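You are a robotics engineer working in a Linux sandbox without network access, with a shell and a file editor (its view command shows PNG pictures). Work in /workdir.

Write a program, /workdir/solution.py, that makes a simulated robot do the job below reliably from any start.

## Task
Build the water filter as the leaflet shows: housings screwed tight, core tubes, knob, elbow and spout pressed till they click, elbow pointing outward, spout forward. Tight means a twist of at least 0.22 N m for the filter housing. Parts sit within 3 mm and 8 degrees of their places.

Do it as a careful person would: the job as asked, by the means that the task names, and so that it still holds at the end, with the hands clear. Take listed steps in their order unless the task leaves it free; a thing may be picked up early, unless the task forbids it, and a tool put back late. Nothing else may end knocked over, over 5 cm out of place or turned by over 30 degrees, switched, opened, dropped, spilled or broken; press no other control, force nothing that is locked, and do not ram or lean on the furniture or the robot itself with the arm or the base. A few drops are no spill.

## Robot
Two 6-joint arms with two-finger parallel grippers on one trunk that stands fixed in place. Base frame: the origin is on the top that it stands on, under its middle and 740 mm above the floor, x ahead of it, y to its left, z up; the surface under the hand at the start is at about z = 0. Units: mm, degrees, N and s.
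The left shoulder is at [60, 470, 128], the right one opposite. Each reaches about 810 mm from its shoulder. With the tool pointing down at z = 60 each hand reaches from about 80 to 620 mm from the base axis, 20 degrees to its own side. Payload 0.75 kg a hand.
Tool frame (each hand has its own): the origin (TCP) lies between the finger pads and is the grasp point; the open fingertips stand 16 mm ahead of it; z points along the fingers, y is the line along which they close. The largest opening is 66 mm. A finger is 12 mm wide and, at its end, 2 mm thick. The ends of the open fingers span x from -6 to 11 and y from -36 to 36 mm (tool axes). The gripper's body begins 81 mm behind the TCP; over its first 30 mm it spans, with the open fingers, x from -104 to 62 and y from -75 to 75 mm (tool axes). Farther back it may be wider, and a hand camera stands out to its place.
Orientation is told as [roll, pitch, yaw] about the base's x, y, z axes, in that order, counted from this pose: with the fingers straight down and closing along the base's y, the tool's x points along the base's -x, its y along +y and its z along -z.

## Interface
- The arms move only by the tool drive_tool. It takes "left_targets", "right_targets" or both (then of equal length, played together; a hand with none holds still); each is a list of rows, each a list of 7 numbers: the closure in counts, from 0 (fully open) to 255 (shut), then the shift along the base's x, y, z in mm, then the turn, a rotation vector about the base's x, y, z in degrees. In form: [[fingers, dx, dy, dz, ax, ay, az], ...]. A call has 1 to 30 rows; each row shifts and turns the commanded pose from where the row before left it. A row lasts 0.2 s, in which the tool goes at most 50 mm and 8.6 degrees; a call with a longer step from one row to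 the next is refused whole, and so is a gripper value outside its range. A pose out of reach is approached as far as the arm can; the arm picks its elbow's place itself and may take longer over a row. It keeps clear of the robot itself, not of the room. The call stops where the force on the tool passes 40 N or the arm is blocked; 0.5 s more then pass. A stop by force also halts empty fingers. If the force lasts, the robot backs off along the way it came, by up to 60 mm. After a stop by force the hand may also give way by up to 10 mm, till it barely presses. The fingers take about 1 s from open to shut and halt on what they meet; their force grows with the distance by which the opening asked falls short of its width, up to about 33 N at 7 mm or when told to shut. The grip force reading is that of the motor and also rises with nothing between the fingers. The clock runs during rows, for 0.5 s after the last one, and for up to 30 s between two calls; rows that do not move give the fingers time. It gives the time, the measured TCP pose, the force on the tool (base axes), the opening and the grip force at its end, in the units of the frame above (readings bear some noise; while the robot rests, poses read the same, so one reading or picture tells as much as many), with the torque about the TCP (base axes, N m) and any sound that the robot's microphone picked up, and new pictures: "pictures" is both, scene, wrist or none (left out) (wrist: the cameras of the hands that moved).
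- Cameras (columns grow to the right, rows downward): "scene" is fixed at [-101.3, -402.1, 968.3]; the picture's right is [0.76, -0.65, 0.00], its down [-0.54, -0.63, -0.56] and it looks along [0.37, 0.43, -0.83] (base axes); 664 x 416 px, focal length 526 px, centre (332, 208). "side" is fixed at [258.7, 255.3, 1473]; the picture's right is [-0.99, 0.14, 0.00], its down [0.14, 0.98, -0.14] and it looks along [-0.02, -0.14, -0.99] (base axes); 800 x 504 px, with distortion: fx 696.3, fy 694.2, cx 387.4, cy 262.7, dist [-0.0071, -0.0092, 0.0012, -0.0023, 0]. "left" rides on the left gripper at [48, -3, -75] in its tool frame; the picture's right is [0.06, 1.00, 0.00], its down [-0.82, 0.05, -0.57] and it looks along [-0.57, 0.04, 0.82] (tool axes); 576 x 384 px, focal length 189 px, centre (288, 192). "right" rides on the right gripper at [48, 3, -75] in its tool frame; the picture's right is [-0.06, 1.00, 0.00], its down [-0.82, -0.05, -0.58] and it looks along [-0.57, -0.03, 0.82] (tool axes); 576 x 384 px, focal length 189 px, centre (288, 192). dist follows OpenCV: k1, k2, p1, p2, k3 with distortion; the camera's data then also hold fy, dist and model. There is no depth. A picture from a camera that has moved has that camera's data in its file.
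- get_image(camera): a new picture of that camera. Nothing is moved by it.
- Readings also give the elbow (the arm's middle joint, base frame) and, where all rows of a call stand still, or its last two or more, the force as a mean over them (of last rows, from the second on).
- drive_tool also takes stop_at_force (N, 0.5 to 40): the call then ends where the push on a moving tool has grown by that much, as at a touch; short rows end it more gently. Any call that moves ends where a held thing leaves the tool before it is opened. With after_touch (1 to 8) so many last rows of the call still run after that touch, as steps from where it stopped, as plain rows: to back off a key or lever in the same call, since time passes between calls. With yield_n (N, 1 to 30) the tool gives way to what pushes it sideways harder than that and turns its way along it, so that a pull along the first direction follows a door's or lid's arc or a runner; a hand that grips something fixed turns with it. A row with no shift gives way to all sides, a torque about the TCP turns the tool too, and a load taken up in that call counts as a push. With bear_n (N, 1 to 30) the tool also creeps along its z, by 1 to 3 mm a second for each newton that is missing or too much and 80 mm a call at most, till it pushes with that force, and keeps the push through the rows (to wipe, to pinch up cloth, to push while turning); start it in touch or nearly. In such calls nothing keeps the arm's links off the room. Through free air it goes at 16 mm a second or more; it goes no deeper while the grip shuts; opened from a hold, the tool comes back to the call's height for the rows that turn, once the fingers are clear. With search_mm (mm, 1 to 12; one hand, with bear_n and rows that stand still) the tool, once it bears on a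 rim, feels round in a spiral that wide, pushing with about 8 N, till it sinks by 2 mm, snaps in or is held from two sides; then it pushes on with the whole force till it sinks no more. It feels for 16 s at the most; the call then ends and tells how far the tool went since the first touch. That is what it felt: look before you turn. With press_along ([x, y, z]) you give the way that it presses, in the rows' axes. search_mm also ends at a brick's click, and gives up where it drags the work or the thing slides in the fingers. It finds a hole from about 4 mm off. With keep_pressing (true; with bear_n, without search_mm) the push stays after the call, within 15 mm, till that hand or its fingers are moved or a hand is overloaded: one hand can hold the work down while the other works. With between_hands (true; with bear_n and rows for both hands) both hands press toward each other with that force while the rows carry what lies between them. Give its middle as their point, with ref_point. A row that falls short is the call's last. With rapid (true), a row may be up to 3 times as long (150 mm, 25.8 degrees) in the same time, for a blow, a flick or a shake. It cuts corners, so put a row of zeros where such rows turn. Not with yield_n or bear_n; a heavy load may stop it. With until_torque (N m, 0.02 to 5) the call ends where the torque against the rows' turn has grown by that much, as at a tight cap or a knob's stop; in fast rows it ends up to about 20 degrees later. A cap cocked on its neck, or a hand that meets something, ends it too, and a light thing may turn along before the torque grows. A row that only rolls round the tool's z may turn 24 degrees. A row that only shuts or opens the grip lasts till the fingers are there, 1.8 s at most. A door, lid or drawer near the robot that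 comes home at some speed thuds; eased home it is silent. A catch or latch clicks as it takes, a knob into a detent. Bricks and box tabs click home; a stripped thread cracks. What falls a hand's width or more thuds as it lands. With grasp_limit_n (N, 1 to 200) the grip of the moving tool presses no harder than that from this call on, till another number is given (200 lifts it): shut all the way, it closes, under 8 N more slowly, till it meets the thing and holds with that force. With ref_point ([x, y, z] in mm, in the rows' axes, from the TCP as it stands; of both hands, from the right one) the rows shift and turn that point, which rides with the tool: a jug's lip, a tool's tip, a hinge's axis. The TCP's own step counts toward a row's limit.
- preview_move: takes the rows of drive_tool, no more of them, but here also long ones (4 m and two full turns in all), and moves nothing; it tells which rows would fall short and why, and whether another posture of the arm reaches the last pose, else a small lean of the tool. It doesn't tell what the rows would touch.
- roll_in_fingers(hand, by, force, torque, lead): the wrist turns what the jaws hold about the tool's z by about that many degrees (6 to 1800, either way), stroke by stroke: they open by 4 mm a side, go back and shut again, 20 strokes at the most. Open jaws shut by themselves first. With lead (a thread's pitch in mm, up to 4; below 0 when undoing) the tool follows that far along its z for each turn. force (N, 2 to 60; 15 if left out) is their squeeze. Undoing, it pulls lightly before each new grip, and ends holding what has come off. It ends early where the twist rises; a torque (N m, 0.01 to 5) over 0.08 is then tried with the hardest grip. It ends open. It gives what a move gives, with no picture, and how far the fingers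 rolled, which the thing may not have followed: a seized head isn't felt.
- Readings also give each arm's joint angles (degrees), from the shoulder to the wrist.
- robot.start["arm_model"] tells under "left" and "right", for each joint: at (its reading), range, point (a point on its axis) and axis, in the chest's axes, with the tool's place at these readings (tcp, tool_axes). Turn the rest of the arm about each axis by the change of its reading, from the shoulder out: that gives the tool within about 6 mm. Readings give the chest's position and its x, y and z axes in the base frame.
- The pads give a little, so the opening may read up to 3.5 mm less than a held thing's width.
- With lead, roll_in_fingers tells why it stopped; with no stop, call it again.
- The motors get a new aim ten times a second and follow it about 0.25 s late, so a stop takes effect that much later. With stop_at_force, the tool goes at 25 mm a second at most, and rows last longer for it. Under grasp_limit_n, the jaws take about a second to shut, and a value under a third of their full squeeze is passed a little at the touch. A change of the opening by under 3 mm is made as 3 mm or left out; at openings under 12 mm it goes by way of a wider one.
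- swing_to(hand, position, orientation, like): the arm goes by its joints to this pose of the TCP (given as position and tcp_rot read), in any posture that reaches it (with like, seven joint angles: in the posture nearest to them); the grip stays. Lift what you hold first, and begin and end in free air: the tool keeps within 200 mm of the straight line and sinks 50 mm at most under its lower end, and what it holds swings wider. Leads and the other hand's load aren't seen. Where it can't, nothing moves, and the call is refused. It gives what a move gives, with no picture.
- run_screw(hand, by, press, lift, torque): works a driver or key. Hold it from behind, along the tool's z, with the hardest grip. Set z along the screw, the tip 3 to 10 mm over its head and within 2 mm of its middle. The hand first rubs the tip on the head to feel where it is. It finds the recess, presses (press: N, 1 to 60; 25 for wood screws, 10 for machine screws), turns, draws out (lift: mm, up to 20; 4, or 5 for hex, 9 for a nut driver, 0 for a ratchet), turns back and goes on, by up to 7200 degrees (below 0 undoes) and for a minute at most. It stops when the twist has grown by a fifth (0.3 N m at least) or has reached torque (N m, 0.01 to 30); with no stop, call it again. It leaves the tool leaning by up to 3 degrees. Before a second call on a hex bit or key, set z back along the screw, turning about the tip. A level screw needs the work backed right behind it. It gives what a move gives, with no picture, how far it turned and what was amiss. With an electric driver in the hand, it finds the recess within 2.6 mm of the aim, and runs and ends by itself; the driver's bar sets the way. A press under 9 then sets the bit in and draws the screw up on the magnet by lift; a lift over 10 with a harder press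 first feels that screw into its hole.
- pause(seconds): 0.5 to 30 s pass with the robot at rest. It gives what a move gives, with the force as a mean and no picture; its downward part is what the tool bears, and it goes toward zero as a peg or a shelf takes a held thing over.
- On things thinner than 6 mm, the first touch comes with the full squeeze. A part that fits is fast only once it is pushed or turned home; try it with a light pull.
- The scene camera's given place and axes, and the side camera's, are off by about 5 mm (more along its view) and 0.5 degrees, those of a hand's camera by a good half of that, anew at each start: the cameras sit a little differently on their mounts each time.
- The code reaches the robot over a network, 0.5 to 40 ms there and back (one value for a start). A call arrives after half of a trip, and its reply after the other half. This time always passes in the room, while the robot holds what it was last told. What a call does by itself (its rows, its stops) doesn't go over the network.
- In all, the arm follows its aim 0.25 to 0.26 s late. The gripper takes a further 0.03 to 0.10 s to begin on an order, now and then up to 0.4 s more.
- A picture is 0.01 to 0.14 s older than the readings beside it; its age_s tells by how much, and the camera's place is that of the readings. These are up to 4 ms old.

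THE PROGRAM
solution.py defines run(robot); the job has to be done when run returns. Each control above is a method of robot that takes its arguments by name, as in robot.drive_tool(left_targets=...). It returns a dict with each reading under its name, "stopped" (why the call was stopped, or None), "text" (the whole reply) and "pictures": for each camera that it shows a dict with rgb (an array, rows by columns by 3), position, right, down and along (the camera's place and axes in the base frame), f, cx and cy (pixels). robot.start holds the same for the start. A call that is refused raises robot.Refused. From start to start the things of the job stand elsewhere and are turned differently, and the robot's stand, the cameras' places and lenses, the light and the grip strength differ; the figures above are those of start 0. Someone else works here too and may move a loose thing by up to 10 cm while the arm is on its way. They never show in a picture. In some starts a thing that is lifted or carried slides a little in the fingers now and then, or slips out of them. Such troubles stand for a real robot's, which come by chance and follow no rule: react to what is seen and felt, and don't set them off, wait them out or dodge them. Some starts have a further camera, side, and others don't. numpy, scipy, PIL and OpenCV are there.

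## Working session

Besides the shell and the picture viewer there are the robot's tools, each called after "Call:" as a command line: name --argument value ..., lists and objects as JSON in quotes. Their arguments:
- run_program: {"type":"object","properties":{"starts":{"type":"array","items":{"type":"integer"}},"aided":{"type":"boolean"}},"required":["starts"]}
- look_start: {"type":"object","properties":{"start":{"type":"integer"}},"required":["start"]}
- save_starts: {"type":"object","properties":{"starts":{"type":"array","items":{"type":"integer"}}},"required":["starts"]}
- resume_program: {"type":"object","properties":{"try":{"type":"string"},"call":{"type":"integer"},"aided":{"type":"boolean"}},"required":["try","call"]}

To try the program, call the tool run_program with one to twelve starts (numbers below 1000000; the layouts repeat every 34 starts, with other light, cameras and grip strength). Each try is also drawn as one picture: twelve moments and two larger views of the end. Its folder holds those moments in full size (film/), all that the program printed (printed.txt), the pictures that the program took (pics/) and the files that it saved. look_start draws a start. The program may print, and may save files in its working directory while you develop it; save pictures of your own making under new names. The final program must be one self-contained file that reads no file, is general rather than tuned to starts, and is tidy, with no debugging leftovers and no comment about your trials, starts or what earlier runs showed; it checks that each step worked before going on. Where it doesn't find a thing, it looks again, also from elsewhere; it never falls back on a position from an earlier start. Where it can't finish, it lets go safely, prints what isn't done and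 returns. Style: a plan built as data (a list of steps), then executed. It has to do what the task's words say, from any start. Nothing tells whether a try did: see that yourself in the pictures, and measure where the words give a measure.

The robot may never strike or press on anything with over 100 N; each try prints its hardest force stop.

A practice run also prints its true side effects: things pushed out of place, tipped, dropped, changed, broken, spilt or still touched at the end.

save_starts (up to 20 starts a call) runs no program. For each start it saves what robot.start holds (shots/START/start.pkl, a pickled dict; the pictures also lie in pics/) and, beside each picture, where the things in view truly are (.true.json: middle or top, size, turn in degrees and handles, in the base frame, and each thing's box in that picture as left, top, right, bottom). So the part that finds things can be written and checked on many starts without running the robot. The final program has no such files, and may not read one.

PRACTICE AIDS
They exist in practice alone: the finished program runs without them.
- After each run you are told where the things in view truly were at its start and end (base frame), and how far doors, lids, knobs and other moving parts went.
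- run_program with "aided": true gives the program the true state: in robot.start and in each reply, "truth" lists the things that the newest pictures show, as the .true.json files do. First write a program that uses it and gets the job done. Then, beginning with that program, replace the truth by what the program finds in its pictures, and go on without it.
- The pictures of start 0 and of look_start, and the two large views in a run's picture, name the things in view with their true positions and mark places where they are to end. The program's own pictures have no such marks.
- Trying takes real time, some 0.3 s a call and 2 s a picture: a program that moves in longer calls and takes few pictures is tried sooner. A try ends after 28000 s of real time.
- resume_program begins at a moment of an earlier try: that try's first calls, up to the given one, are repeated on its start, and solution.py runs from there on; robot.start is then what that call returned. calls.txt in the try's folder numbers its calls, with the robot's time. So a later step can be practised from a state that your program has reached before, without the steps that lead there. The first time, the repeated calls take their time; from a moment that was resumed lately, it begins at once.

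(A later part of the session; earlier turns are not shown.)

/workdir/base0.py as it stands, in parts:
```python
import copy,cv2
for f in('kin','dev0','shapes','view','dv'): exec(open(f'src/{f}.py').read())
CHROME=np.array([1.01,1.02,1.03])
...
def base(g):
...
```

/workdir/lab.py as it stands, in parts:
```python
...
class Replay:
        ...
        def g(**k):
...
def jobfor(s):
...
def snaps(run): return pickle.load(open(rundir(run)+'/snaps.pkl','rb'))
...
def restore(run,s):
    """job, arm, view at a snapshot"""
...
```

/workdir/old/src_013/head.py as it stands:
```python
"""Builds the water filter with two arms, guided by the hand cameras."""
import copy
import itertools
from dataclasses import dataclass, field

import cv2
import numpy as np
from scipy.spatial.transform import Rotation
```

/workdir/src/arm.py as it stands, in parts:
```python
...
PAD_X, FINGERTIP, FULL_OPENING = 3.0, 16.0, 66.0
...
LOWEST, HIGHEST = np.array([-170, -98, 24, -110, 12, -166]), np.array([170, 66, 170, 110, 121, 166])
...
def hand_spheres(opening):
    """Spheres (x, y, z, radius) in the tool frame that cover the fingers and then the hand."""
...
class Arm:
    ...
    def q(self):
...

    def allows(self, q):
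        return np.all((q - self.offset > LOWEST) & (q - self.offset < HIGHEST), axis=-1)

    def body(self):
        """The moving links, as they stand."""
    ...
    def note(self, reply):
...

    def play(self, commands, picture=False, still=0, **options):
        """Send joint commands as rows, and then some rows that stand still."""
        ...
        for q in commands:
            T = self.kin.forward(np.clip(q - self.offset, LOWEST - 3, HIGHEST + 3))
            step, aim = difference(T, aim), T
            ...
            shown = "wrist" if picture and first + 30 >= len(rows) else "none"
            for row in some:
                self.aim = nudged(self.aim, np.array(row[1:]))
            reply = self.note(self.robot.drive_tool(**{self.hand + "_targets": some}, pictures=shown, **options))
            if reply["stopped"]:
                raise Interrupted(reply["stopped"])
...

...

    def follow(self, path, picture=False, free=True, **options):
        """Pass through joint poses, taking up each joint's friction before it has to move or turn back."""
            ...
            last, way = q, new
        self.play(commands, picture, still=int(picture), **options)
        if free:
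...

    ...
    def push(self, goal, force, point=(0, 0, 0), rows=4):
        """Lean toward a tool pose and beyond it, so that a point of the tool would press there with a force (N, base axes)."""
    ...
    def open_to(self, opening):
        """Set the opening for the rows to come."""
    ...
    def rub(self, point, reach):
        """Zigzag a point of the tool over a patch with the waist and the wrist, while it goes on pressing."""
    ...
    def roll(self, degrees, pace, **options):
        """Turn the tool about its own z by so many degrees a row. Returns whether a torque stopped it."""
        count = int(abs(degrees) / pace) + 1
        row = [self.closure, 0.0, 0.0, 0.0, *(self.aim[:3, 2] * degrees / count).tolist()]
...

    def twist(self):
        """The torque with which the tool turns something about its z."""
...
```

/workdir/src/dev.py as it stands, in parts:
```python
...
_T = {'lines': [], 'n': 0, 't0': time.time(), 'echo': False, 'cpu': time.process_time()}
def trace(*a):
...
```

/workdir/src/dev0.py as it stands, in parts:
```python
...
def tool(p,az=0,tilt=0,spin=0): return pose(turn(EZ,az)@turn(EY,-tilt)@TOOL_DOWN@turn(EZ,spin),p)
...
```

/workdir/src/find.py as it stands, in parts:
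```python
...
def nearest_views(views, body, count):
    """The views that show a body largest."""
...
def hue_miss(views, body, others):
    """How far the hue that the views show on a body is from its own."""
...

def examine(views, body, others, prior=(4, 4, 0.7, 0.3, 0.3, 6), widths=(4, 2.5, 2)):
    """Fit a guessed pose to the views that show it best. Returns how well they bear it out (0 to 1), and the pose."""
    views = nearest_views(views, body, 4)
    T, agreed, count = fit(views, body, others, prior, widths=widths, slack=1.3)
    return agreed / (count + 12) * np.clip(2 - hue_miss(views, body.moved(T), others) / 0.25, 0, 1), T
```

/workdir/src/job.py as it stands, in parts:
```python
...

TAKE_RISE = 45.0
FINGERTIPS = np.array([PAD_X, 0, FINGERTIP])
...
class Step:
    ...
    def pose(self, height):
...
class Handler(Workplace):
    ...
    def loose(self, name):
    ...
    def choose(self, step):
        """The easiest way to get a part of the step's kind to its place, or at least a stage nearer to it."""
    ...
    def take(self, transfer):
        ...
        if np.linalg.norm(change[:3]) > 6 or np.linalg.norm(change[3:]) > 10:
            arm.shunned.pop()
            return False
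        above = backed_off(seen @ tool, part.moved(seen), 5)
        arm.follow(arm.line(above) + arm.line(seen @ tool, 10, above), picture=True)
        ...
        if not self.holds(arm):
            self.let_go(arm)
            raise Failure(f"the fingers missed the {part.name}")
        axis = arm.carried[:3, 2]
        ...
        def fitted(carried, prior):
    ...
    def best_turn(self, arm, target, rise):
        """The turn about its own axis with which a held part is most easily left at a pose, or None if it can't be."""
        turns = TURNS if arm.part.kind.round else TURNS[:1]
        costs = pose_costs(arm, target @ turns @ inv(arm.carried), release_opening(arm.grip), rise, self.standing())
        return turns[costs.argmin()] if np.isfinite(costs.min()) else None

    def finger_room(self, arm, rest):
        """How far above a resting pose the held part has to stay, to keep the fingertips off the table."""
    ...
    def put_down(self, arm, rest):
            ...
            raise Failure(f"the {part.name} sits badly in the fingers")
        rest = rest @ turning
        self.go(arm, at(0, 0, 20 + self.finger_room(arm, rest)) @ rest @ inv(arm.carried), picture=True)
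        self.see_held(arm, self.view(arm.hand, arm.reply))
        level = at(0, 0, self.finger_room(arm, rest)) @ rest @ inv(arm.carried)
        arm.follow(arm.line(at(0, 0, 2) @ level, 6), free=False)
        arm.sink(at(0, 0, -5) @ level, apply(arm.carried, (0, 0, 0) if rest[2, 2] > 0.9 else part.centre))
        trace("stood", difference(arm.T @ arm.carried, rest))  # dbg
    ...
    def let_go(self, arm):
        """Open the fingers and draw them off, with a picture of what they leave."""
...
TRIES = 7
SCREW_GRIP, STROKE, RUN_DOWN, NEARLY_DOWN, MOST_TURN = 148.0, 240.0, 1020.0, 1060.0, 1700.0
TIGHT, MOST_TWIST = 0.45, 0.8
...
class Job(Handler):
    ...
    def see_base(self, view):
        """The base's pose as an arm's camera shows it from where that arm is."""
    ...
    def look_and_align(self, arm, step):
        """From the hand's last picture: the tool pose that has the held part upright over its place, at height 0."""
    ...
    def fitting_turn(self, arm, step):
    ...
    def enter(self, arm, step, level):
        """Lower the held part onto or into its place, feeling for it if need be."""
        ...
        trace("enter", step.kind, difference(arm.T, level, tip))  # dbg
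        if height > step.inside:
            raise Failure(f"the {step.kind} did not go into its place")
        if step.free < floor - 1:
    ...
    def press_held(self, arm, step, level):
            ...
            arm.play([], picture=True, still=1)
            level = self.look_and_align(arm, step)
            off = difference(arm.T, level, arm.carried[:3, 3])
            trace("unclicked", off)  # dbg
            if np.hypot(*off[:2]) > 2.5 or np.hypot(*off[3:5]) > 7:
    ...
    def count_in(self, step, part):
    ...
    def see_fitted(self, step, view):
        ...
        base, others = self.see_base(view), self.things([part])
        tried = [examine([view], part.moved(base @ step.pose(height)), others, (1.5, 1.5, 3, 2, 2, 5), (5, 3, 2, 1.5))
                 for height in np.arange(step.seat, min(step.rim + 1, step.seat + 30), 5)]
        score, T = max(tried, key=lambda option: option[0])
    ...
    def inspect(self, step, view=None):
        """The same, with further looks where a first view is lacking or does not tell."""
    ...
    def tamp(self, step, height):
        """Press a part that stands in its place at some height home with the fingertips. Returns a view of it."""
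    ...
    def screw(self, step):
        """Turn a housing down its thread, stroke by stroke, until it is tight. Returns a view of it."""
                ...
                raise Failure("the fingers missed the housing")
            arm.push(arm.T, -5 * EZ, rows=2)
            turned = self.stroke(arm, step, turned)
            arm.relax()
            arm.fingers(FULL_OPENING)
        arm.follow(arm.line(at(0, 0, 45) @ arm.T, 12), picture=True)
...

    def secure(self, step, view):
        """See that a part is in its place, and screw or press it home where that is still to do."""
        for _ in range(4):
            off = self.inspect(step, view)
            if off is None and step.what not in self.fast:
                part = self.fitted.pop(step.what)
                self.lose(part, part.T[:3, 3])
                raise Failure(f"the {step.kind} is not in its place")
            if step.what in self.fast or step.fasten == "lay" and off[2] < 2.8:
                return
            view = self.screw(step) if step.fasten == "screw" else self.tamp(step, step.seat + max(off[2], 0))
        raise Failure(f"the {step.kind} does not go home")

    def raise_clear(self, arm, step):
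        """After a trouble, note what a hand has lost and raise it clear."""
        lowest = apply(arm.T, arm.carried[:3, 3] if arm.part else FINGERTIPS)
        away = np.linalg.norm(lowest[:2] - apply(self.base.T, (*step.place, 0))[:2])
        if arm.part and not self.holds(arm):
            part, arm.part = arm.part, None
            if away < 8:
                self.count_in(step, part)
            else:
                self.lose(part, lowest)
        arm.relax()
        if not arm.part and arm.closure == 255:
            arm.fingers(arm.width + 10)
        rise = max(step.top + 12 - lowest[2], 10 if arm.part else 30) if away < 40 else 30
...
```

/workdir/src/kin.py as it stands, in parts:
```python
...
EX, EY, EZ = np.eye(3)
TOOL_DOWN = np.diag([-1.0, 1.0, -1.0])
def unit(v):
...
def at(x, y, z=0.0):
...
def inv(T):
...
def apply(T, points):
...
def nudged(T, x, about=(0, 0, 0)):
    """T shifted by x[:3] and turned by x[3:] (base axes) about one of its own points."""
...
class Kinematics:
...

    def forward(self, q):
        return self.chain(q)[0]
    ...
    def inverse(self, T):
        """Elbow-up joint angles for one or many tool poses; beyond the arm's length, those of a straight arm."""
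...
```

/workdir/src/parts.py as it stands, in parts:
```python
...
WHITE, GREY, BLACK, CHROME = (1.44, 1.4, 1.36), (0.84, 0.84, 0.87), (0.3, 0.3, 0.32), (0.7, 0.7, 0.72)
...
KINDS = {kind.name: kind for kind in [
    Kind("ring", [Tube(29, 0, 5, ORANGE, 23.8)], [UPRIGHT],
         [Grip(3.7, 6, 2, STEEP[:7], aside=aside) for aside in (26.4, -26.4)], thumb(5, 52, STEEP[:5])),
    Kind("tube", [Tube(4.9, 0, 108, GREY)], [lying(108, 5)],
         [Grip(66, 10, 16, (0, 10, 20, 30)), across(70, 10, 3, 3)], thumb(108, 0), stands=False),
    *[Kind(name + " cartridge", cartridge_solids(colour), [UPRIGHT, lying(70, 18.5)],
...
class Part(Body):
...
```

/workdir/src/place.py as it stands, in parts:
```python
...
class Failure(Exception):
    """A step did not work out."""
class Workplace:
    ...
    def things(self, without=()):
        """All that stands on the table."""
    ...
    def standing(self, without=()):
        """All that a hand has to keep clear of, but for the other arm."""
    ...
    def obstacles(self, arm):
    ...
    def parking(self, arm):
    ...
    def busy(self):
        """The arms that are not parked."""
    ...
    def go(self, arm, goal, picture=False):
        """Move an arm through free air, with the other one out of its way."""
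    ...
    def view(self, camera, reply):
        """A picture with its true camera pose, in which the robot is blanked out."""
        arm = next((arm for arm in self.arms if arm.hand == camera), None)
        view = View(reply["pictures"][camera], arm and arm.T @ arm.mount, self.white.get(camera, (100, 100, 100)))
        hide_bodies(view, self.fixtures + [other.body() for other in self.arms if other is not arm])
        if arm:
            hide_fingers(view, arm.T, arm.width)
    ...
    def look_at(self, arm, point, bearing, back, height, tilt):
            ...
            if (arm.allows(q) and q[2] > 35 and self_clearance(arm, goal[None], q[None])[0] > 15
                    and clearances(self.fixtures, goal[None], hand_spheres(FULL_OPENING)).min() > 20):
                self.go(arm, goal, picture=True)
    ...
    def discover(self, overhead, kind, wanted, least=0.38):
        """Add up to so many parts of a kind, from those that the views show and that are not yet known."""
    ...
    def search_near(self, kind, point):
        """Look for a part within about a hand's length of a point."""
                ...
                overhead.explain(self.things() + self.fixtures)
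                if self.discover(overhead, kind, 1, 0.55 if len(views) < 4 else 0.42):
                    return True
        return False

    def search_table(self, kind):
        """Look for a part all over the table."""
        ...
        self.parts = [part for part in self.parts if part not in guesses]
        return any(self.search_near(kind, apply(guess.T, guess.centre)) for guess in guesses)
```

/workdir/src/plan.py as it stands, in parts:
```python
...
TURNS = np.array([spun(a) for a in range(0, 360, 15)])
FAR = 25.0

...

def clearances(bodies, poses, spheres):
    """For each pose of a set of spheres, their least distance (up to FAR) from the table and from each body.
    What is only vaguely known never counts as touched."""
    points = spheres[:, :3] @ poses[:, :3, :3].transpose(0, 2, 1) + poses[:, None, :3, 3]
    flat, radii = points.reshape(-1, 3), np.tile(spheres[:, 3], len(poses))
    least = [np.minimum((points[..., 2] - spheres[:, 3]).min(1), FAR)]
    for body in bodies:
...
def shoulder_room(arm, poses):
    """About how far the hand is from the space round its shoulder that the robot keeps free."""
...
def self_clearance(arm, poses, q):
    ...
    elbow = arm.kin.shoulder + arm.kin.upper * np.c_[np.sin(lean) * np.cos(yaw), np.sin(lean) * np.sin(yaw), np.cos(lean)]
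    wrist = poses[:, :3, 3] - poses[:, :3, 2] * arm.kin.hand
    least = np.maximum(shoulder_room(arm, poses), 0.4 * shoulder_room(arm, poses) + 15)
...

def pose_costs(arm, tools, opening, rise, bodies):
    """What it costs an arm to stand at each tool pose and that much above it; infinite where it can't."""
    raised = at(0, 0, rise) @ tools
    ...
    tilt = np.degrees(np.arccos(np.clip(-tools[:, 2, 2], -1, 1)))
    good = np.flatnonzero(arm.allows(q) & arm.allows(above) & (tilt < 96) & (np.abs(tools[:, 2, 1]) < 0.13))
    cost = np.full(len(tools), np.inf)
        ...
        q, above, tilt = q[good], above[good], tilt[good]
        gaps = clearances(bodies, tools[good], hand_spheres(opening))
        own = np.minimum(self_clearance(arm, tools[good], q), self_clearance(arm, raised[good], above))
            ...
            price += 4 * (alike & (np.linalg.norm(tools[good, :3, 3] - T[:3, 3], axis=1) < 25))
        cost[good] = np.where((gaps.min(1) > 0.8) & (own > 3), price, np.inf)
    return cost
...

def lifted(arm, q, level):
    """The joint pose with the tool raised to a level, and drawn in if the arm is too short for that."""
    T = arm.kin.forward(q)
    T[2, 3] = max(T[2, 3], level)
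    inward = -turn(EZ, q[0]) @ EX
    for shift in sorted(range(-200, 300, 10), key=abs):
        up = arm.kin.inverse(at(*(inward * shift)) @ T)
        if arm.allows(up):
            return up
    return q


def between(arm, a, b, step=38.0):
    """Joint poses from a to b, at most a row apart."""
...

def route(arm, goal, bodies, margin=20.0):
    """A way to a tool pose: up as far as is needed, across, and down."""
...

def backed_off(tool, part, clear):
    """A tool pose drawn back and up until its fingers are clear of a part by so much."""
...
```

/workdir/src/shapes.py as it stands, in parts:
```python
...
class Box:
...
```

View /workdir/v/a.png

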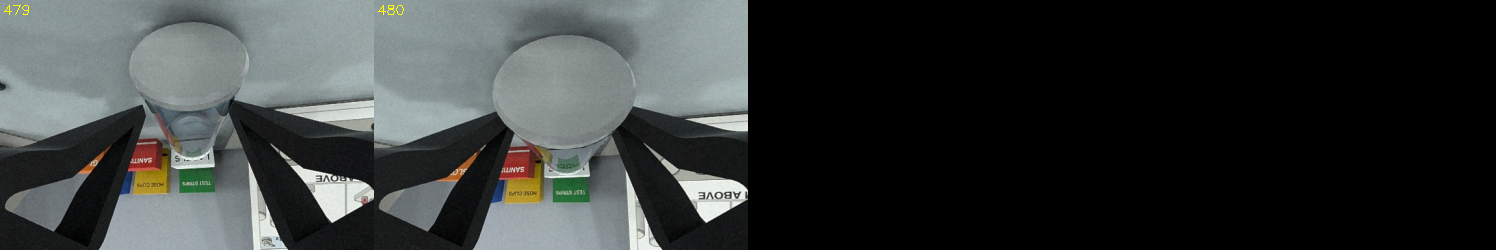

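```bash
cd /workdir && cp -r src old/src_015 && cat > ed.py <<'E'
def sub(f,a,b,n=1):
    f=f if '/' in f else f'src/{f}.py'
    s=open(f).read(); assert s.count(a)>=1,(f,a); assert n==0 or s.count(a)==1,('multiple',f,a); open(f,'w').write(s.replace(a,b))
def cut(f,a,b,new):
    """replace from the start of a up to (not including) b"""
    f=f if '/' in f else f'src/{f}.py'
    s=open(f).read(); assert s.count(a)==1,(f,a,s.count(a)); i=s.index(a); k=len(s) if b is None else s.index(b,i+len(a)); open(f,'w').write(s[:i]+new+s[k:])
E
python - <<'E'
from ed import *
sub('kin','''    def forward(self, q):''','''    def elbow(self, q):
        """Where the elbow is, for each of many joint poses."""
        yaw, lean = np.radians(q[:, 0]), np.radians(q[:, 1] + self.crank)
        return self.shoulder + self.upper * np.c_[np.sin(lean) * np.cos(yaw), np.sin(lean) * np.sin(yaw), np.cos(lean)]

    def forward(self, q):''')
sub('arm','''    def allows(self, q):
        return np.all((q - self.offset > LOWEST) & (q - self.offset < HIGHEST), axis=-1)''','''    def within(self, q, slack=0.0):
        """The nearest joint pose that is inside the ranges."""
        return np.clip(q, LOWEST + self.offset - slack, HIGHEST + self.offset + slack)

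    def allows(self, q, slack=0.0):
        return np.all(q == self.within(q, slack), axis=-1)''')
sub('arm','''np.clip(q - self.offset, LOWEST - 3, HIGHEST + 3))''','''self.within(q, 4) - self.offset)''')
sub('arm','''            for row in some:
                self.aim = nudged(self.aim, np.array(row[1:]))
            reply = self.note(self.robot.drive_tool(**{self.hand + "_targets": some}, pictures=shown, **options))
            if reply["stopped"]:''','''            reply = self.drive(some, pictures=shown)
            if reply["stopped"]:''')
sub('arm','''    def play(self, commands, picture=False, still=0, **options):''','''    def drive(self, rows, **options):
        reply = self.robot.drive_tool(**{self.hand + "_targets": rows}, **options)
        for row in rows:
            self.aim = nudged(self.aim, np.array(row[1:]))
        return self.note(reply)

    def play(self, commands, picture=False, still=0):''')
sub('arm','''picture=False, free=True, **options):''','''picture=False, free=True):''')
sub('arm','''still=int(picture), **options)''','''still=int(picture))''')
cut('arm','''        count = int(abs(degrees) / pace) + 1''','''    def twist''','''        count = int(np.ceil(abs(degrees) / pace))
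        row = [self.closure, 0.0, 0.0, 0.0, *(self.aim[:3, 2] * degrees / count).tolist()]
        return bool(self.drive([row] * count, **options)["stopped"])

''')
cut('plan','''def clearances(bodies, poses, spheres):''','''    least = [np.minimum((points''','''def placed(poses, spheres):
    """The middles of a set of spheres, for each of many poses."""
    return spheres[:, :3] @ poses[:, :3, :3].transpose(0, 2, 1) + poses[:, None, :3, 3]


def clearances(bodies, poses, spheres, arm=None):
    """For each pose of a set of spheres, and of the forearm of an arm that has its tool there, the least distance
    (up to FAR) from the table and from each body. What is only vaguely known never counts as touched."""
    points, sizes = placed(poses, spheres), spheres[:, 3]
    if arm:
        elbow, wrist = arm.kin.elbow(arm.kin.inverse(poses)), poses[:, :3, 3] - poses[:, :3, 2] * arm.kin.hand
        points = np.hstack([points, elbow[:, None] + np.linspace(0, 0.9, 10)[:, None] * (wrist - elbow)[:, None]])
        sizes = np.r_[sizes, np.full(10, FOREARM)]
    flat, radii = points.reshape(-1, 3), np.tile(sizes, len(poses))
''')
sub('plan','''np.minimum((points[..., 2] - spheres[:, 3]).min(1), FAR)''','''np.minimum((points[..., 2] - sizes).min(1), FAR)''')
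sub('plan','FAR = 25.0','FAR, MARGIN, FOREARM, LONGEST = 25.0, 20.0, 43.0, 599.0')
cut('plan','''    points = spheres[:, :3] @ poses[:, :3, :3].transpose(0, 2, 1) + poses[:, None, :3, 3]
    yaw, lean''','''    wrist = poses''','''    points, elbow = placed(poses, spheres), arm.kin.elbow(q)
''')
sub('plan','''def pose_costs(arm, tools, opening, rise, bodies):
    """What it costs an arm to stand at each tool pose and that much above it; infinite where it can't."""''','''def pose_costs(arm, tools, opening, rise, bodies, slack=0.0):
    """What it costs an arm to stand at each tool pose and that much above it; infinite where it can't,
    even with its limits eased by slack (mm and degrees)."""''')
sub('plan','''    good = np.flatnonzero(arm.allows(q) & arm.allows(above) & (tilt < 96) & (np.abs(tools[:, 2, 1]) < 0.13))''','''    level = (tilt < 96 + slack) & (np.abs(tools[:, 2, 1]) < 0.13 + 0.03 * slack)
    good = np.flatnonzero(arm.allows(q, slack) & arm.allows(above, 2 * slack) & level)''')
sub('plan','gaps = clearances(bodies, tools[good], hand_spheres(opening))','gaps = clearances(bodies, tools[good], hand_spheres(opening), arm)')
sub('plan','(gaps.min(1) > 0.8) & (own > 3), price, np.inf)','(gaps.min(1) > 0.8 - slack) & (own > 3 - slack), price, np.inf)')
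cut('plan','''def lifted(arm, q, level):''','''def between''','''def lifted(arm, q, level):
    """The joint pose with the tool raised to a level: drawn in if the arm is too short, and leant if the wrist can't bend so far."""
    T = arm.kin.forward(q)
    if T[2, 3] >= level:
        return q
    T[2, 3] = level
    wrist = apply(T, (0, 0, -arm.kin.hand)) - arm.kin.shoulder
    T[:2, 3] += min(np.sqrt(max(LONGEST ** 2 - wrist[2] ** 2, 0)) - np.hypot(*wrist[:2]), 0) * unit(wrist[:2])
    return arm.within(arm.kin.inverse(T))


''')
cut('plan','''def route(arm, goal, bodies, margin=20.0):''','''def backed_off''','''def crowding(arm, corners, bodies, spheres):
    """How much a way through some joint poses lacks of its margin to things; near its ends less is asked."""
    path = np.array(corners[:1] + [q for a, b in zip(corners, corners[1:]) for q in between(arm, a, b, 18)])
    poses = np.array([arm.kin.forward(q) for q in path])
    gaps = np.c_[clearances(bodies, poses, spheres, arm), self_clearance(arm, poses, path)]
    away = np.linalg.norm(poses[:, None, :3, 3] - poses[[0, -1], :3, 3], axis=2)
    wanted = np.minimum((gaps[[0, -1]] + 0.25 * away[..., None] - 2).min(1), MARGIN)
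    return np.sum(np.maximum(wanted - gaps, 0) ** 2 * (1 + 9 * (gaps < 3)))


def route(arm, goal, bodies):
    """A way to a tool pose: up as far as is needed, across (by a detour, if need be), and down."""
    start, end = arm.q, arm.kin.inverse(goal)
    spheres = hand_spheres(max(arm.width, FULL_OPENING * (1 - arm.closure / 255)))
    if arm.part:
        held = part_spheres(arm.part)
        spheres = np.vstack([spheres, np.c_[apply(arm.carried, held[:, :3]), held[:, 3]]])
    if np.linalg.norm(goal[:2, 3] - arm.T[:2, 3]) > 120:
        bodies = bodies + [Body("loose things", [Box((-900, -900, 0), (900, 900, 60), GREY)], np.eye(4))]
    levels, chance, options = np.arange(min(arm.T[2, 3], goal[2, 3], 400), 420, 20), np.random.default_rng(0), []
    for attempt, level in enumerate([*levels, *chance.choice(levels, 60)]):
        corners = [start, lifted(arm, start, level), lifted(arm, end, level), end]
        detour = attempt >= len(levels)
        if detour:
            corners.insert(2, arm.within((corners[1] + corners[2]) / 2 + chance.normal((0, -10, 0, 0, 0, 0), (15, 12, 20, 25, 20, 30))))
        options.append((crowding(arm, corners, bodies, spheres), 0.05 * level + 60 * detour, corners))
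        if min(option[0] for option in options) <= (300 if attempt + 1 >= len(levels) else 0):
            break
    lack, _, corners = min(options, key=lambda option: option[0] + option[1])
    if lack > 30 or len(corners) > 4: trace("route", round(lack), len(options), len(corners))  # dbg
    steps = [30] + [38] * (len(corners) - 3) + [25]
    return [q for a, b, step in zip(corners, corners[1:], steps) if np.abs(a - b).max() > 1e-6 for q in between(arm, a, b, step)] or [end]


''')
sub('place','''        hide_bodies(view, self.fixtures + [other.body() for other in self.arms if other is not arm])
''','''        if not (arm and arm.part):
            hide_bodies(view, self.fixtures + [other.body() for other in self.arms if other is not arm])
''')
sub('place','''"""A picture with its true camera pose, in which the robot is blanked out."""''','''"""A picture with its true camera pose. The robot is blanked out, unless a held part may be in front of it."""''')
sub('place','''hand_spheres(FULL_OPENING)).min() > 20):''','''hand_spheres(FULL_OPENING), arm).min() > 20):''')
sub('find','''    views = nearest_views(views, body, 4)
''','''    views = nearest_views(views, body, 4) if len(views) > 1 else views
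''')
# job
sub('job','''release_opening(arm.grip), rise, self.standing())
        return turns''','''release_opening(arm.grip), rise, self.standing(), SLACK)
        return turns''')
sub('job','TAKE_RISE = 45.0','TAKE_RISE, SLACK = 45.0, 2.0')
sub('job','''    def finger_room(self, arm, rest):''','''    def check_reach(self, arm, tool):
        """Make sure that a hand can still get to a pose, now that it is known how its part sits."""
        if np.isinf(pose_costs(arm, tool[None], arm.width, 0, self.standing(), 2 * SLACK)[0]):
            raise Failure(f"the {arm.part.name} sits badly in the fingers")

    def finger_room(self, arm, rest):''')
sub('job','''        rest = rest @ turning
        self.go(arm''','''        rest = rest @ turning
        arm.shunned.append(rest @ inv(arm.carried))
        self.go(arm''')
sub('job','''        level = at(0, 0, self.finger_room(arm, rest)) @ rest @ inv(arm.carried)
''','''        level = at(0, 0, self.finger_room(arm, rest)) @ rest @ inv(arm.carried)
        self.check_reach(arm, level)
''')
sub('job','''        self.let_go(arm)
        part.T = at(*difference''','''        arm.shunned.pop()
        self.let_go(arm)
        part.T = at(*difference''')
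sub('job','''        level = self.look_and_align(arm, step)
        self.enter(arm, step, level)''','''        level = self.look_and_align(arm, step)
        self.check_reach(arm, at(0, 0, step.free + 1.5) @ level)
        self.enter(arm, step, level)''')
sub('job','''        if height > step.inside:
            raise''','''        if height > step.inside and step.fasten != "screw":
            raise''')
E
python build.py; cat > t29.py <<'E'
"""see_fitted positives / negatives without hue"""
exec(open('lab.py').read())
from collections import defaultdict
P=defaultdict(list);N=defaultdict(list);steps={s.what:s for s in PLAN}
def sc(j,v,part,step,base):
    others=j.things([part]);o=[]
    for h in np.arange(step.seat,min(step.rim+1,step.seat+30),5):
        b=part.moved(base@step.pose(h));T,a,c=fit([v],b,others,(1.5,1.5,3,2,2,5),widths=(5,3,2,1.5),slack=1.3);o.append((round(a/(c+12),2),round(hue_miss([v],part.moved(T),others),2)))
    return max(o)
for run in sys.argv[1:]:
    for s in snaps(run):
        if s['tag']=='fitted':
            j,arm,v=restore(run,s);st=steps[s['step']];base=j.see_base(v)
            if st.kind=='housing' and len(P['housing'])>25: continue
            P[st.kind].append(sc(j,v,j.parts[s['part']],st,base))
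            k=PLAN.index(st)
            if k%3<2 and k<15:
                nx=PLAN[k+1];N[nx.kind].append(sc(j,v,Part(KINDS[nx.kind],base@nx.pose(nx.seat)),nx,base))
            elif k<12:
                nx=PLAN[k+3];N[nx.kind].append(sc(j,v,Part(KINDS[nx.kind],base@nx.pose(nx.seat)),nx,base))
f=lambda L:' '.join(f'{a:.2f}/{b:.2f}' for a,b in L)
for k in P: print(k,len(P[k]),'pos',f(sorted(P[k])[:14]),'\n    neg',f(sorted(N[k])[::-1][:7]))
E
python t29.py 015_start{10,23,30,2,6}
```

```text
2273 lines
ring 26 pos 0.23/0.17 0.27/0.58 0.31/0.10 0.35/0.12 0.37/0.12 0.55/0.22 0.78/0.08 0.78/0.55 0.80/0.12 0.81/0.11 0.82/0.08 0.82/0.48 0.83/0.45 0.83/0.48 
    neg 0.36/0.77 0.31/0.77 0.29/0.77 0.29/0.77 0.26/1.00 0.25/0.76 0.24/1.00
tube 14 pos 0.41/0.01 0.48/0.01 0.52/0.01 0.53/0.01 0.53/0.01 0.55/0.01 0.59/0.01 0.63/0.01 0.63/0.01 0.64/0.01 0.64/0.01 0.64/0.01 0.66/0.01 0.66/0.02 
    neg 0.35/0.03 0.32/0.02 0.29/0.04 0.23/0.04 0.23/0.02 0.22/0.06 0.22/0.02
white cartridge 4 pos 0.63/0.01 0.70/0.01 0.70/0.02 0.75/0.01 
    neg 
black cartridge 4 pos 0.73/0.03 0.75/0.02 0.80/0.02 0.83/0.03 
    neg 0.35/0.04 0.30/0.05 0.29/0.04 0.20/0.03
green cartridge 4 pos 0.52/0.04 0.60/0.03 0.69/0.04 0.76/0.04 
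    neg 0.48/0.37 0.37/0.43 0.36/0.42 0.33/0.40 0.32/0.39 0.31/0.39 0.30/0.42
disc 12 pos 0.68/0.07 0.69/0.05 0.69/0.07 0.70/0.03 0.73/0.04 0.74/0.04 0.74/0.07 0.74/0.10 0.75/0.05 0.79/0.11 0.80/0.06 0.80/0.09 
    neg 0.34/0.72 0.33/0.74 0.33/0.69 0.29/0.64 0.28/0.65 0.28/0.63 0.26/0.70
housing 26 pos 0.49/0.02 0.57/0.01 0.60/0.01 0.61/0.01 0.61/0.01 0.63/0.01 0.63/0.01 0.66/0.01 0.66/0.01 0.67/0.01 0.68/0.01 0.68/0.01 0.68/0.01 0.69/0.01 
    neg 0.41/0.29 0.40/0.23 0.40/0.21 0.38/0.23 0.38/0.16 0.37/0.24 0.37/0.21
```

```bash
cd /workdir && python - <<'E'
from ed import *
sub('find','''prior=(4, 4, 0.7, 0.3, 0.3, 6), widths=(4, 2.5, 2)):''','''prior=(4, 4, 0.7, 0.3, 0.3, 6), widths=(4, 2.5, 2), hue=0.25):''')
sub('find','''others) / 0.25, 0, 1), T''','''others) / hue, 0, 1), T''')
sub('job','''        tried = [examine([view], part.moved(base @ step.pose(height)), others, (1.5, 1.5, 3, 2, 2, 5), (5, 3, 2, 1.5))
''','''        hue = 0.55 if step.kind == "ring" else 0.25
        tried = [examine([view], part.moved(base @ step.pose(height)), others, (1.5, 1.5, 3, 2, 2, 5), (5, 3, 2, 1.5), hue)
''')
cut('job','''    def secure(self, step, view):''','''    def raise_clear''','''    def secure(self, step, view):
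        """See that a part is in its place, and screw or press it home where that is still to do."""
        for attempt in range(5):
            off = self.inspect(step, view)
            if step.what in self.fast or off is not None and step.fasten == "lay" and off[2] < 2.8:
                return
            if off is None and (attempt > 1 or step.kind != "ring"):
                self.trace_missing(step)
            height = step.free if off is None else step.seat + max(off[2], 0)
            view = self.screw(step) if step.fasten == "screw" else self.tamp(step, height)
        raise Failure(f"the {step.kind} does not go home")

    def trace_missing(self, step):
        """Look for a part that does not show in its place, and fail if it turns up elsewhere."""
        part = self.fitted.pop(step.what)
        self.parts.remove(part)
        found = self.search_near(part.kind, part.T[:3, 3]) or self.search_table(part.kind)
        if found and np.linalg.norm((apply(found.T, found.centre) - apply(part.T, part.centre))[:2]) > 6:
            raise Failure(f"the {step.kind} is not in its place")
        self.parts = [other for other in self.parts if other is not found] + [part]
        self.count_in(step, part)
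        if step.fasten == "lay":
            self.fast.add(step.what)
            print(f"The {step.what} does not show clearly in its place, but it is nowhere else.")

''')
sub('place','''                if self.discover(overhead, kind, 1, 0.55 if len(views) < 4 else 0.42):
                    return True
        return False''','''                for part in self.discover(overhead, kind, 1, 0.55 if len(views) < 4 else 0.42):
                    return part
        return None''')
sub('place','''        return any(self.search_near(kind, apply(guess.T, guess.centre)) for guess in guesses)''','''        return next(filter(None, (self.search_near(kind, apply(guess.T, guess.centre)) for guess in guesses)), None)''')
sub('job','''            arm.push(arm.T, -5 * EZ, rows=2)
''','''            arm.push(arm.T, -5 * EZ, rows=2)
            if turned > LATE_TURN and arm.twist() < 0.15:
                arm.rub(np.array([0, 0, SCREW_GRIP - step.rim]), 4.0)
''')
sub('job','''SCREW_GRIP, STROKE, RUN_DOWN, NEARLY_DOWN, MOST_TURN = 148.0, 240.0, 1020.0, 1060.0, 1700.0''','''SCREW_GRIP, STROKE, RUN_DOWN, NEARLY_DOWN, LATE_TURN, MOST_TURN = 148.0, 240.0, 1020.0, 1060.0, 1400.0, 2900.0''')
E
cat > t30.py <<'E'
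"""routes offline through a whole planned job"""
exec(open('lab.py').read())
def setq(arm,T):
    R=arm.kin.forward(arm.kin.inverse(T)-arm.offset);arm.reply=dict(arm.reply);arm.reply[arm.hand+'_position']=R[:3,3];arm.reply[arm.hand+'_tcp_rot']=Rotation.from_matrix(R[:3,:3]@TOOL_DOWN).as_euler('xyz',degrees=True)
for s in map(int,sys.argv[1:]):
    j=jobfor(s);j.permitted=lambda a,t:shoulder_room(a,t)>-12;out=[];t0=time.time();rows=[]
    for a in j.arms: setq(a,j.parking(a))
    def go(arm,T):
        for o in j.arms:
            if o is not arm and o in j.busy(): rows.append(len(route(o,j.parking(o),j.obstacles(o))));setq(o,j.parking(o))
        n=len(_T['lines']);p=route(arm,T,j.obstacles(arm));rows.append(len(p));setq(arm,T)
        if _T['lines'][n:]: out.append('<'+_T['lines'][-1][10:]+f' r{len(p)}>')
    for st in PLAN:
        try:
            out.append(st.kind[:3]+':')
            for n in range(4):
                if not j.loose(st.kind): raise Failure()
                tr=j.choose(st);g,t=tr.part.kind.grasps.classes[tr.grasp[0]];out.append(f"{tr.arm.hand[0]}{tr.cost:.0f}/{t}")
                arm,p=tr.arm,tr.part;tool=p.kind.grasps.tools[tr.grasp];arm.open_to(approach_opening(g));arm.reply[arm.hand+'_width']=g.width
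                go(arm,backed_off(p.T@tool,p,26));setq(arm,at(0,0,35)@p.T@tool);arm.part,arm.grip,arm.carried=p,g,inv(tool);arm.closure=255
                if tr.stopover is None:
                    turning=j.fitting_turn(arm,st);go(arm,j.base.T@st.pose(st.top+12)@turning@tool);p.T=j.base.T@st.pose(st.free)@turning
                else:
                    turning=j.best_turn(arm,at(0,0,3)@tr.stopover,45);p.T=tr.stopover@turning;go(arm,at(0,0,20)@p.T@tool);out.append('>' if tr.stopover[2,2]>.9 else '~')
                arm.part=None;arm.open_to(release_opening(g));setq(arm,backed_off(p.T@tool,p,22))
                if tr.stopover is None: break
            tr.part.seat=st.pose(st.seat);tr.part.T=j.base.T@tr.part.seat;out.append(' ')
        except Failure:
            out.append('X ')
            for p in j.loose(st.kind)[:1]: p.seat=st.pose(st.seat);p.T=j.base.T@p.seat
    print(s,round(time.time()-t0),'rows',sum(rows),max(rows),''.join(out),flush=True)
E
python build.py; (python t30.py 2 0 23 6 13 > /tmp/a.txt 2>&1 &) ; python t30.py 9 10 30 27 18; sleep 20; cat /tmp/a.txt
```

```text
2288 lines
9 46 rows 1103 39 rin:l2/0 rin:l2/0 rin:l3/0 tub:l0/0<83 17 4 r30> tub:l0/0<78 17 4 r27> tub:l0/0<79 17 4 r26> whi:l2/30 bla:l0/0 gre:r0/0 dis:l0/0<77 20 4 r19> dis:l0/0<143 20 4 r11> dis:l0/10<131 20 4 r12> hou:r9/-60>l0/0 hou:r10/90~r7/45>l0/0 hou:r18/-90~r7/-60>r0/0 str:l1/10<39 18 4 r17> val:r2/20<143 18 4 r17> kno:r3/-40<39 19 4 r39> elb:l0/10<107 19 4 r18> spo:l15/60>r3/30<3783 80 4 r17> 
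10 41 rows 1083 51 rin:l2/0 rin:l2/0 rin:l2/0 tub:l0/0<111 17 4 r30> tub:l0/0<68 17 4 r24> tub:l0/0<112 17 4 r29> whi:l2/30 bla:l0/0 gre:l0/0 dis:l0/0<163 20 4 r24> dis:l0/10<126 20 4 r15> dis:r0/10 hou:r8/45<141 20 4 r30>>l0/0 hou:r10/-60>l0/0 hou:r11/90~r8/45>l0/10 str:l1/10<32 19 4 r16> val:l2/10<61 20 4 r17><99 51 5 r45> kno:r2/0>l0/10 elb:l1/10<278 57 5 r25> spo:l7/-10<79 17 4 r14><20 47 5 r40> 
30 39 rows 1182 37 rin:l2/0 rin:l2/0 rin:l3/0 tub:l0/10<68 17 4 r31> tub:l0/0<75 17 4 r29> tub:l0/0<61 17 4 r26> whi:r0/0 bla:r0/10<53 18 4 r24> gre:l0/10 dis:r0/0<64 20 4 r16> dis:l0/0<35 20 4 r19> dis:l0/0<165 20 4 r11> hou:r0/0 hou:r8/-60>r1/20 hou:r10/-60>l0/0 str:l3/0<39 20 4 r13>>r1/10<139 20 4 r23><40 19 4 r14> val:r3/0>l1/10<43 19 4 r18> kno:r0/10<64 19 4 r16> elb:l4/0<118 40 5 r33>>r0/10<478 80 5 r26><550 79 5 r20> spo:l16/60>l2/30<500 79 5 r24> 
27 36 rows 1277 41 rin:l2/0 rin:l2/0 rin:l4/0>r1/0 tub:l0/0<66 18 4 r29> tub:l0/0<71 17 4 r7> tub:l1/20<53 17 4 r14> whi:r4/40 bla:l1/20 gre:r0/-10 dis:l0/0<95 20 4 r22> dis:l0/10 dis:l2/-20 hou:r2/0>l0/10 hou:r8/45>l1/20 hou:r10/45>r0/10 str:l1/10<30 19 4 r18> val:r1/10 kno:r3/-40<35 19 4 r33> elb:l2/10<46 20 4 r16> spo:l16/60<149 32 5 r39>>r2/30<13682 80 5 r25><55 54 5 r41> 
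18 32 rows 1032 41 rin:l2/0 rin:l2/0 rin:l2/0 tub:l0/0<69 17 4 r36> tub:l0/0<69 17 4 r25> tub:l0/10<59 17 4 r28> whi:l0/0 bla:r1/20 gre:r0/10 dis:l0/0<110 20 4 r27> dis:l0/0<88 20 4 r10> dis:r1/20 hou:r7/45>l0/0 hou:r8/-60<47 18 4 r31>>l0/10 hou:r9/-60<244 60 5 r27>>r0/10 str:l1/10<31 19 4 r22> val:r1/10<39 20 4 r19> kno:r4/-40<38 19 4 r38> elb:l1/10<12 51 5 r41> spo:X 
2 42 rows 1122 45 rin:l2/0 rin:l2/0 rin:l4/0 tub:l0/0<171 17 4 r15> tub:l0/0<66 17 4 r27> tub:l1/20<48 17 4 r27> whi:l1/20 bla:r0/10 gre:r0/0 dis:l0/0<212 20 4 r27> dis:l0/0 dis:l1/20<33 20 4 r18><7 47 5 r25> hou:r8/45>l0/0 hou:r8/-60<48 39 5 r32>>r1/20 hou:r9/-60>r0/0 str:r3/0<50 20 4 r12>>l1/10<32 19 4 r16> val:r1/10 kno:l1/20<77 20 4 r25> elb:l1/10 spo:l15/60>r2/30<189 20 4 r43><213 54 5 r45> 
0 46 rows 1114 44 rin:l2/0 rin:l2/0 rin:l4/0 tub:l0/0 tub:l0/0<49 17 4 r7> tub:l1/20<36 17 4 r12> whi:r2/30 bla:r0/10 gre:r0/0 dis:l0/0<153 20 4 r24> dis:r0/10 dis:r1/10 hou:r8/45>l0/0 hou:r8/-60>r1/20 hou:r10/-90~r7/-60<60 18 4 r21>>r0/0 str:r3/0>l1/10<33 19 4 r16> val:r1/10 kno:r2/-30 elb:l0/10<35 19 4 r15> spo:l15/60>r2/30<386 80 4 r32><138 54 5 r44> 
23 40 rows 1008 27 rin:l2/0 rin:l2/0 rin:l4/0 tub:l0/0<68 17 4 r27> tub:l0/0<71 17 4 r14> tub:l0/0 whi:r0/0 bla:r0/0 gre:r1/20 dis:r0/0<199 20 4 r14> dis:l0/0<79 20 4 r21> dis:r1/10<31 20 4 r22> hou:r7/-60>r0/0 hou:r8/-60>r0/10 hou:r8/-60>l0/10 str:r1/10 val:r5/-30>l1/10<53 19 4 r19> kno:r0/10<47 19 4 r9> elb:l2/0>r0/10<746 79 4 r20> spo:l14/60>l2/30<687 79 4 r20> 
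6 35 rows 927 36 rin:l2/0 rin:l2/0 rin:l2/0 tub:l0/0<42 17 4 r33> tub:l0/0<82 17 4 r26> tub:l0/10<38 17 4 r12> whi:r0/0 bla:r0/0 gre:r0/0 dis:l0/0<38 20 4 r18> dis:l0/10<123 20 4 r15> dis:l0/10<55 20 4 r11> hou:r8/-60>r0/0 hou:r8/-60>r0/0 hou:r13/60<21380 80 4 r28><38 24 5 r22>>r0/10 str:r1/10 val:r1/10 kno:r0/10 elb:l0/10<280 19 4 r36> spo:l18/90~l14/60>l3/30<282 20 4 r17> 
13 39 rows 1063 37 rin:l2/0 rin:l2/0 rin:l3/0 tub:l0/0 tub:l0/0<94 17 4 r28> tub:l1/20<39 17 4 r28> whi:r1/20 bla:r0/0 gre:r0/0 dis:l0/0 dis:l0/0<145 20 4 r12> dis:r0/-10<121 20 4 r20> hou:r2/20 hou:r11/-60>r0/10 hou:r11/-90~r7/-60>r0/0 str:r3/0<36 20 4 r14>>l1/10<49 20 4 r23><44 19 4 r18> val:l3/10>r1/10 kno:l0/10<39 20 4 r25><156 19 4 r17> elb:l0/10<285 19 4 r17> spo:l17/60<186 19 4 r31>>r3/30<100 48 5 r27><325 24 4 r36> 
```

```bash
cd /workdir && wc -l src/*.py solution.py && cat src/head.py src/kin.py
```

```text
   252 src/arm.py
    49 src/dev.py
    39 src/dev0.py
    51 src/dv.py
   187 src/find.py
     9 src/head.py
   561 src/job.py
   135 src/kin.py
   137 src/parts.py
   255 src/place.py
   224 src/plan.py
   167 src/shapes.py
    93 src/sight.py
    34 src/steps.py
   185 src/view.py
  2288 solution.py
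  4666 total
"""Builds the water filter with two arms, guided by the hand cameras."""
import copy
import itertools
from contextlib import suppress
from dataclasses import dataclass, field

import cv2
import numpy as np
from scipy.spatial.transform import Rotation

# ---------------------------------------------------------------- geometry (mm and degrees)

HANDS = ("left", "right")
EX, EY, EZ = np.eye(3)
TOOL_DOWN = np.diag([-1.0, 1.0, -1.0])


def unit(v):
    v = np.asarray(v, float)
    return v / max(np.linalg.norm(v), 1e-12)


def rot(vector):
    """Rotation matrix of a rotation vector in radians."""
    x, y, z = vector
    angle = np.sqrt(x * x + y * y + z * z)
    if angle < 1e-12:
        return np.eye(3)
    k = np.array([[0, -z, y], [z, 0, -x], [-y, x, 0]]) / angle
    return np.eye(3) + np.sin(angle) * k + (1 - np.cos(angle)) * (k @ k)


def turn(axis, degrees):
    return rot(unit(axis) * np.radians(degrees))


def rotvec(matrix):
    return Rotation.from_matrix(matrix).as_rotvec()


def pose(R=np.eye(3), p=(0, 0, 0)):
    T = np.eye(4)
    T[:3, :3], T[:3, 3] = R, p
    return T


def at(x, y, z=0.0):
    return pose(p=(x, y, z))


def spun(degrees):
    return pose(turn(EZ, degrees))


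def inv(T):
    return pose(T[:3, :3].T, -T[:3, :3].T @ T[:3, 3])


def apply(T, points):
    return np.asarray(points, float) @ T[:3, :3].T + T[:3, 3]


def wrap(degrees):
    return (degrees + 180.0) % 360.0 - 180.0


def angle(a, b):
    return np.degrees(np.arccos(np.clip(unit(a) @ unit(b), -1, 1)))


def heading(v):
    return np.degrees(np.arctan2(v[1], v[0]))


def nudged(T, x, about=(0, 0, 0)):
    """T shifted by x[:3] and turned by x[3:] (base axes) about one of its own points."""
    R, point = rot(np.radians(x[3:])), apply(T, about)
    return pose(R @ T[:3, :3], R @ (T[:3, 3] - point) + point + x[:3])


def difference(A, B, about=(0, 0, 0)):
    """The nudge that takes B to A."""
    return np.r_[apply(A, about) - apply(B, about), np.degrees(rotvec(A[:3, :3] @ B[:3, :3].T))]


def hand_pose(p, azimuth=0.0, tilt=0.0, spin=0.0):
    """A tool pose: fingers down, then leant by tilt so that they point toward the azimuth."""
    return pose(turn(EZ, azimuth) @ turn(EY, -tilt) @ TOOL_DOWN @ turn(EZ, spin), p)


class Kinematics:
    """Closed-form model of one arm. Joint angles are in degrees, with the right arm's signs."""

    def __init__(self, start, hand):
        model = start["arm_model"][hand]
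        points = np.array(model["point"], float)
        self.sign = np.array([1, 1, 1, 1, 1, 1.0]) if hand == "right" else np.array([-1, 1, 1, -1, 1, -1.0])
        self.shoulder = points[1] + np.round(start["chest position"])
        self.upper = np.linalg.norm(points[3] - points[1])
        self.fore = np.linalg.norm(points[5] - points[3])
        self.hand = np.linalg.norm(np.array(model["tcp"]) - points[5])
        up, angles = points[3] - points[1], model["at"]
        self.crank = np.degrees(np.arctan2(up @ turn(EZ, angles[0] * self.sign[0]) @ EX, up[2])) - angles[1]
        self.limits = np.sort(np.delete(np.array(model["range"], float), 2, 0) * self.sign[:, None], axis=1)

    def chain(self, q):
        """Tool pose, and a point on each joint's axis with that axis."""
        yaw = turn(EZ, q[0])
        elbow = self.shoulder + yaw @ turn(EY, q[1] + self.crank) @ EZ * self.upper
        fore = yaw @ turn(EY, q[1] + q[2]) @ turn(EZ, q[3])
        wrist = elbow + fore[:, 2] * self.fore
        R = fore @ turn(EY, q[4]) @ turn(EZ, q[5])
        points = np.array([self.shoulder, self.shoulder, elbow, wrist, wrist, wrist])
        axes = np.array([EZ, yaw[:, 1], yaw[:, 1], fore[:, 2], fore[:, 1], R[:, 2]])
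        return pose(R, wrist + R[:, 2] * self.hand), points, axes

    def elbow(self, q):
        """Where the elbow is, for each of many joint poses."""
        yaw, lean = np.radians(q[:, 0]), np.radians(q[:, 1] + self.crank)
        return self.shoulder + self.upper * np.c_[np.sin(lean) * np.cos(yaw), np.sin(lean) * np.sin(yaw), np.cos(lean)]

    def forward(self, q):
        return self.chain(q)[0]

    def jacobian(self, q):
        """Tool motion (mm and radians) for each radian of each joint."""
        T, points, axes = self.chain(q)
        return np.vstack([np.cross(axes, T[:3, 3] - points).T, axes.T])

    def inverse(self, T):
        """Elbow-up joint angles for one or many tool poses; beyond the arm's length, those of a straight arm."""
        R = T[..., :3, :3]
        d = T[..., :3, 3] - R[..., 2] * self.hand - self.shoulder
        c = np.clip((np.sum(d * d, -1) - self.upper ** 2 - self.fore ** 2) / (2 * self.upper * self.fore), -1, 1)
        bend, yaw = np.arccos(c), np.arctan2(d[..., 1], d[..., 0])
        lean = np.arctan2(np.hypot(d[..., 0], d[..., 1]), d[..., 2])
        lean = lean - np.arctan2(self.fore * np.sin(bend), self.upper + self.fore * c)
        pitch = lean + bend
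        z = np.stack([np.sin(pitch) * np.cos(yaw), np.sin(pitch) * np.sin(yaw), np.cos(pitch)], -1)
        y = np.stack([-np.sin(yaw), np.cos(yaw), 0 * yaw], -1)
        W = np.stack([np.cross(y, z), y, z], -2) @ R
        q = np.stack([yaw, lean, bend, np.arctan2(W[..., 1, 2], W[..., 0, 2]), np.arccos(np.clip(W[..., 2, 2], -1, 1)),
                      np.arctan2(W[..., 2, 1], -W[..., 2, 0])], -1)
        return np.degrees(q) + self.crank * np.array([0, -1, 1, 0, 0, 0])
```

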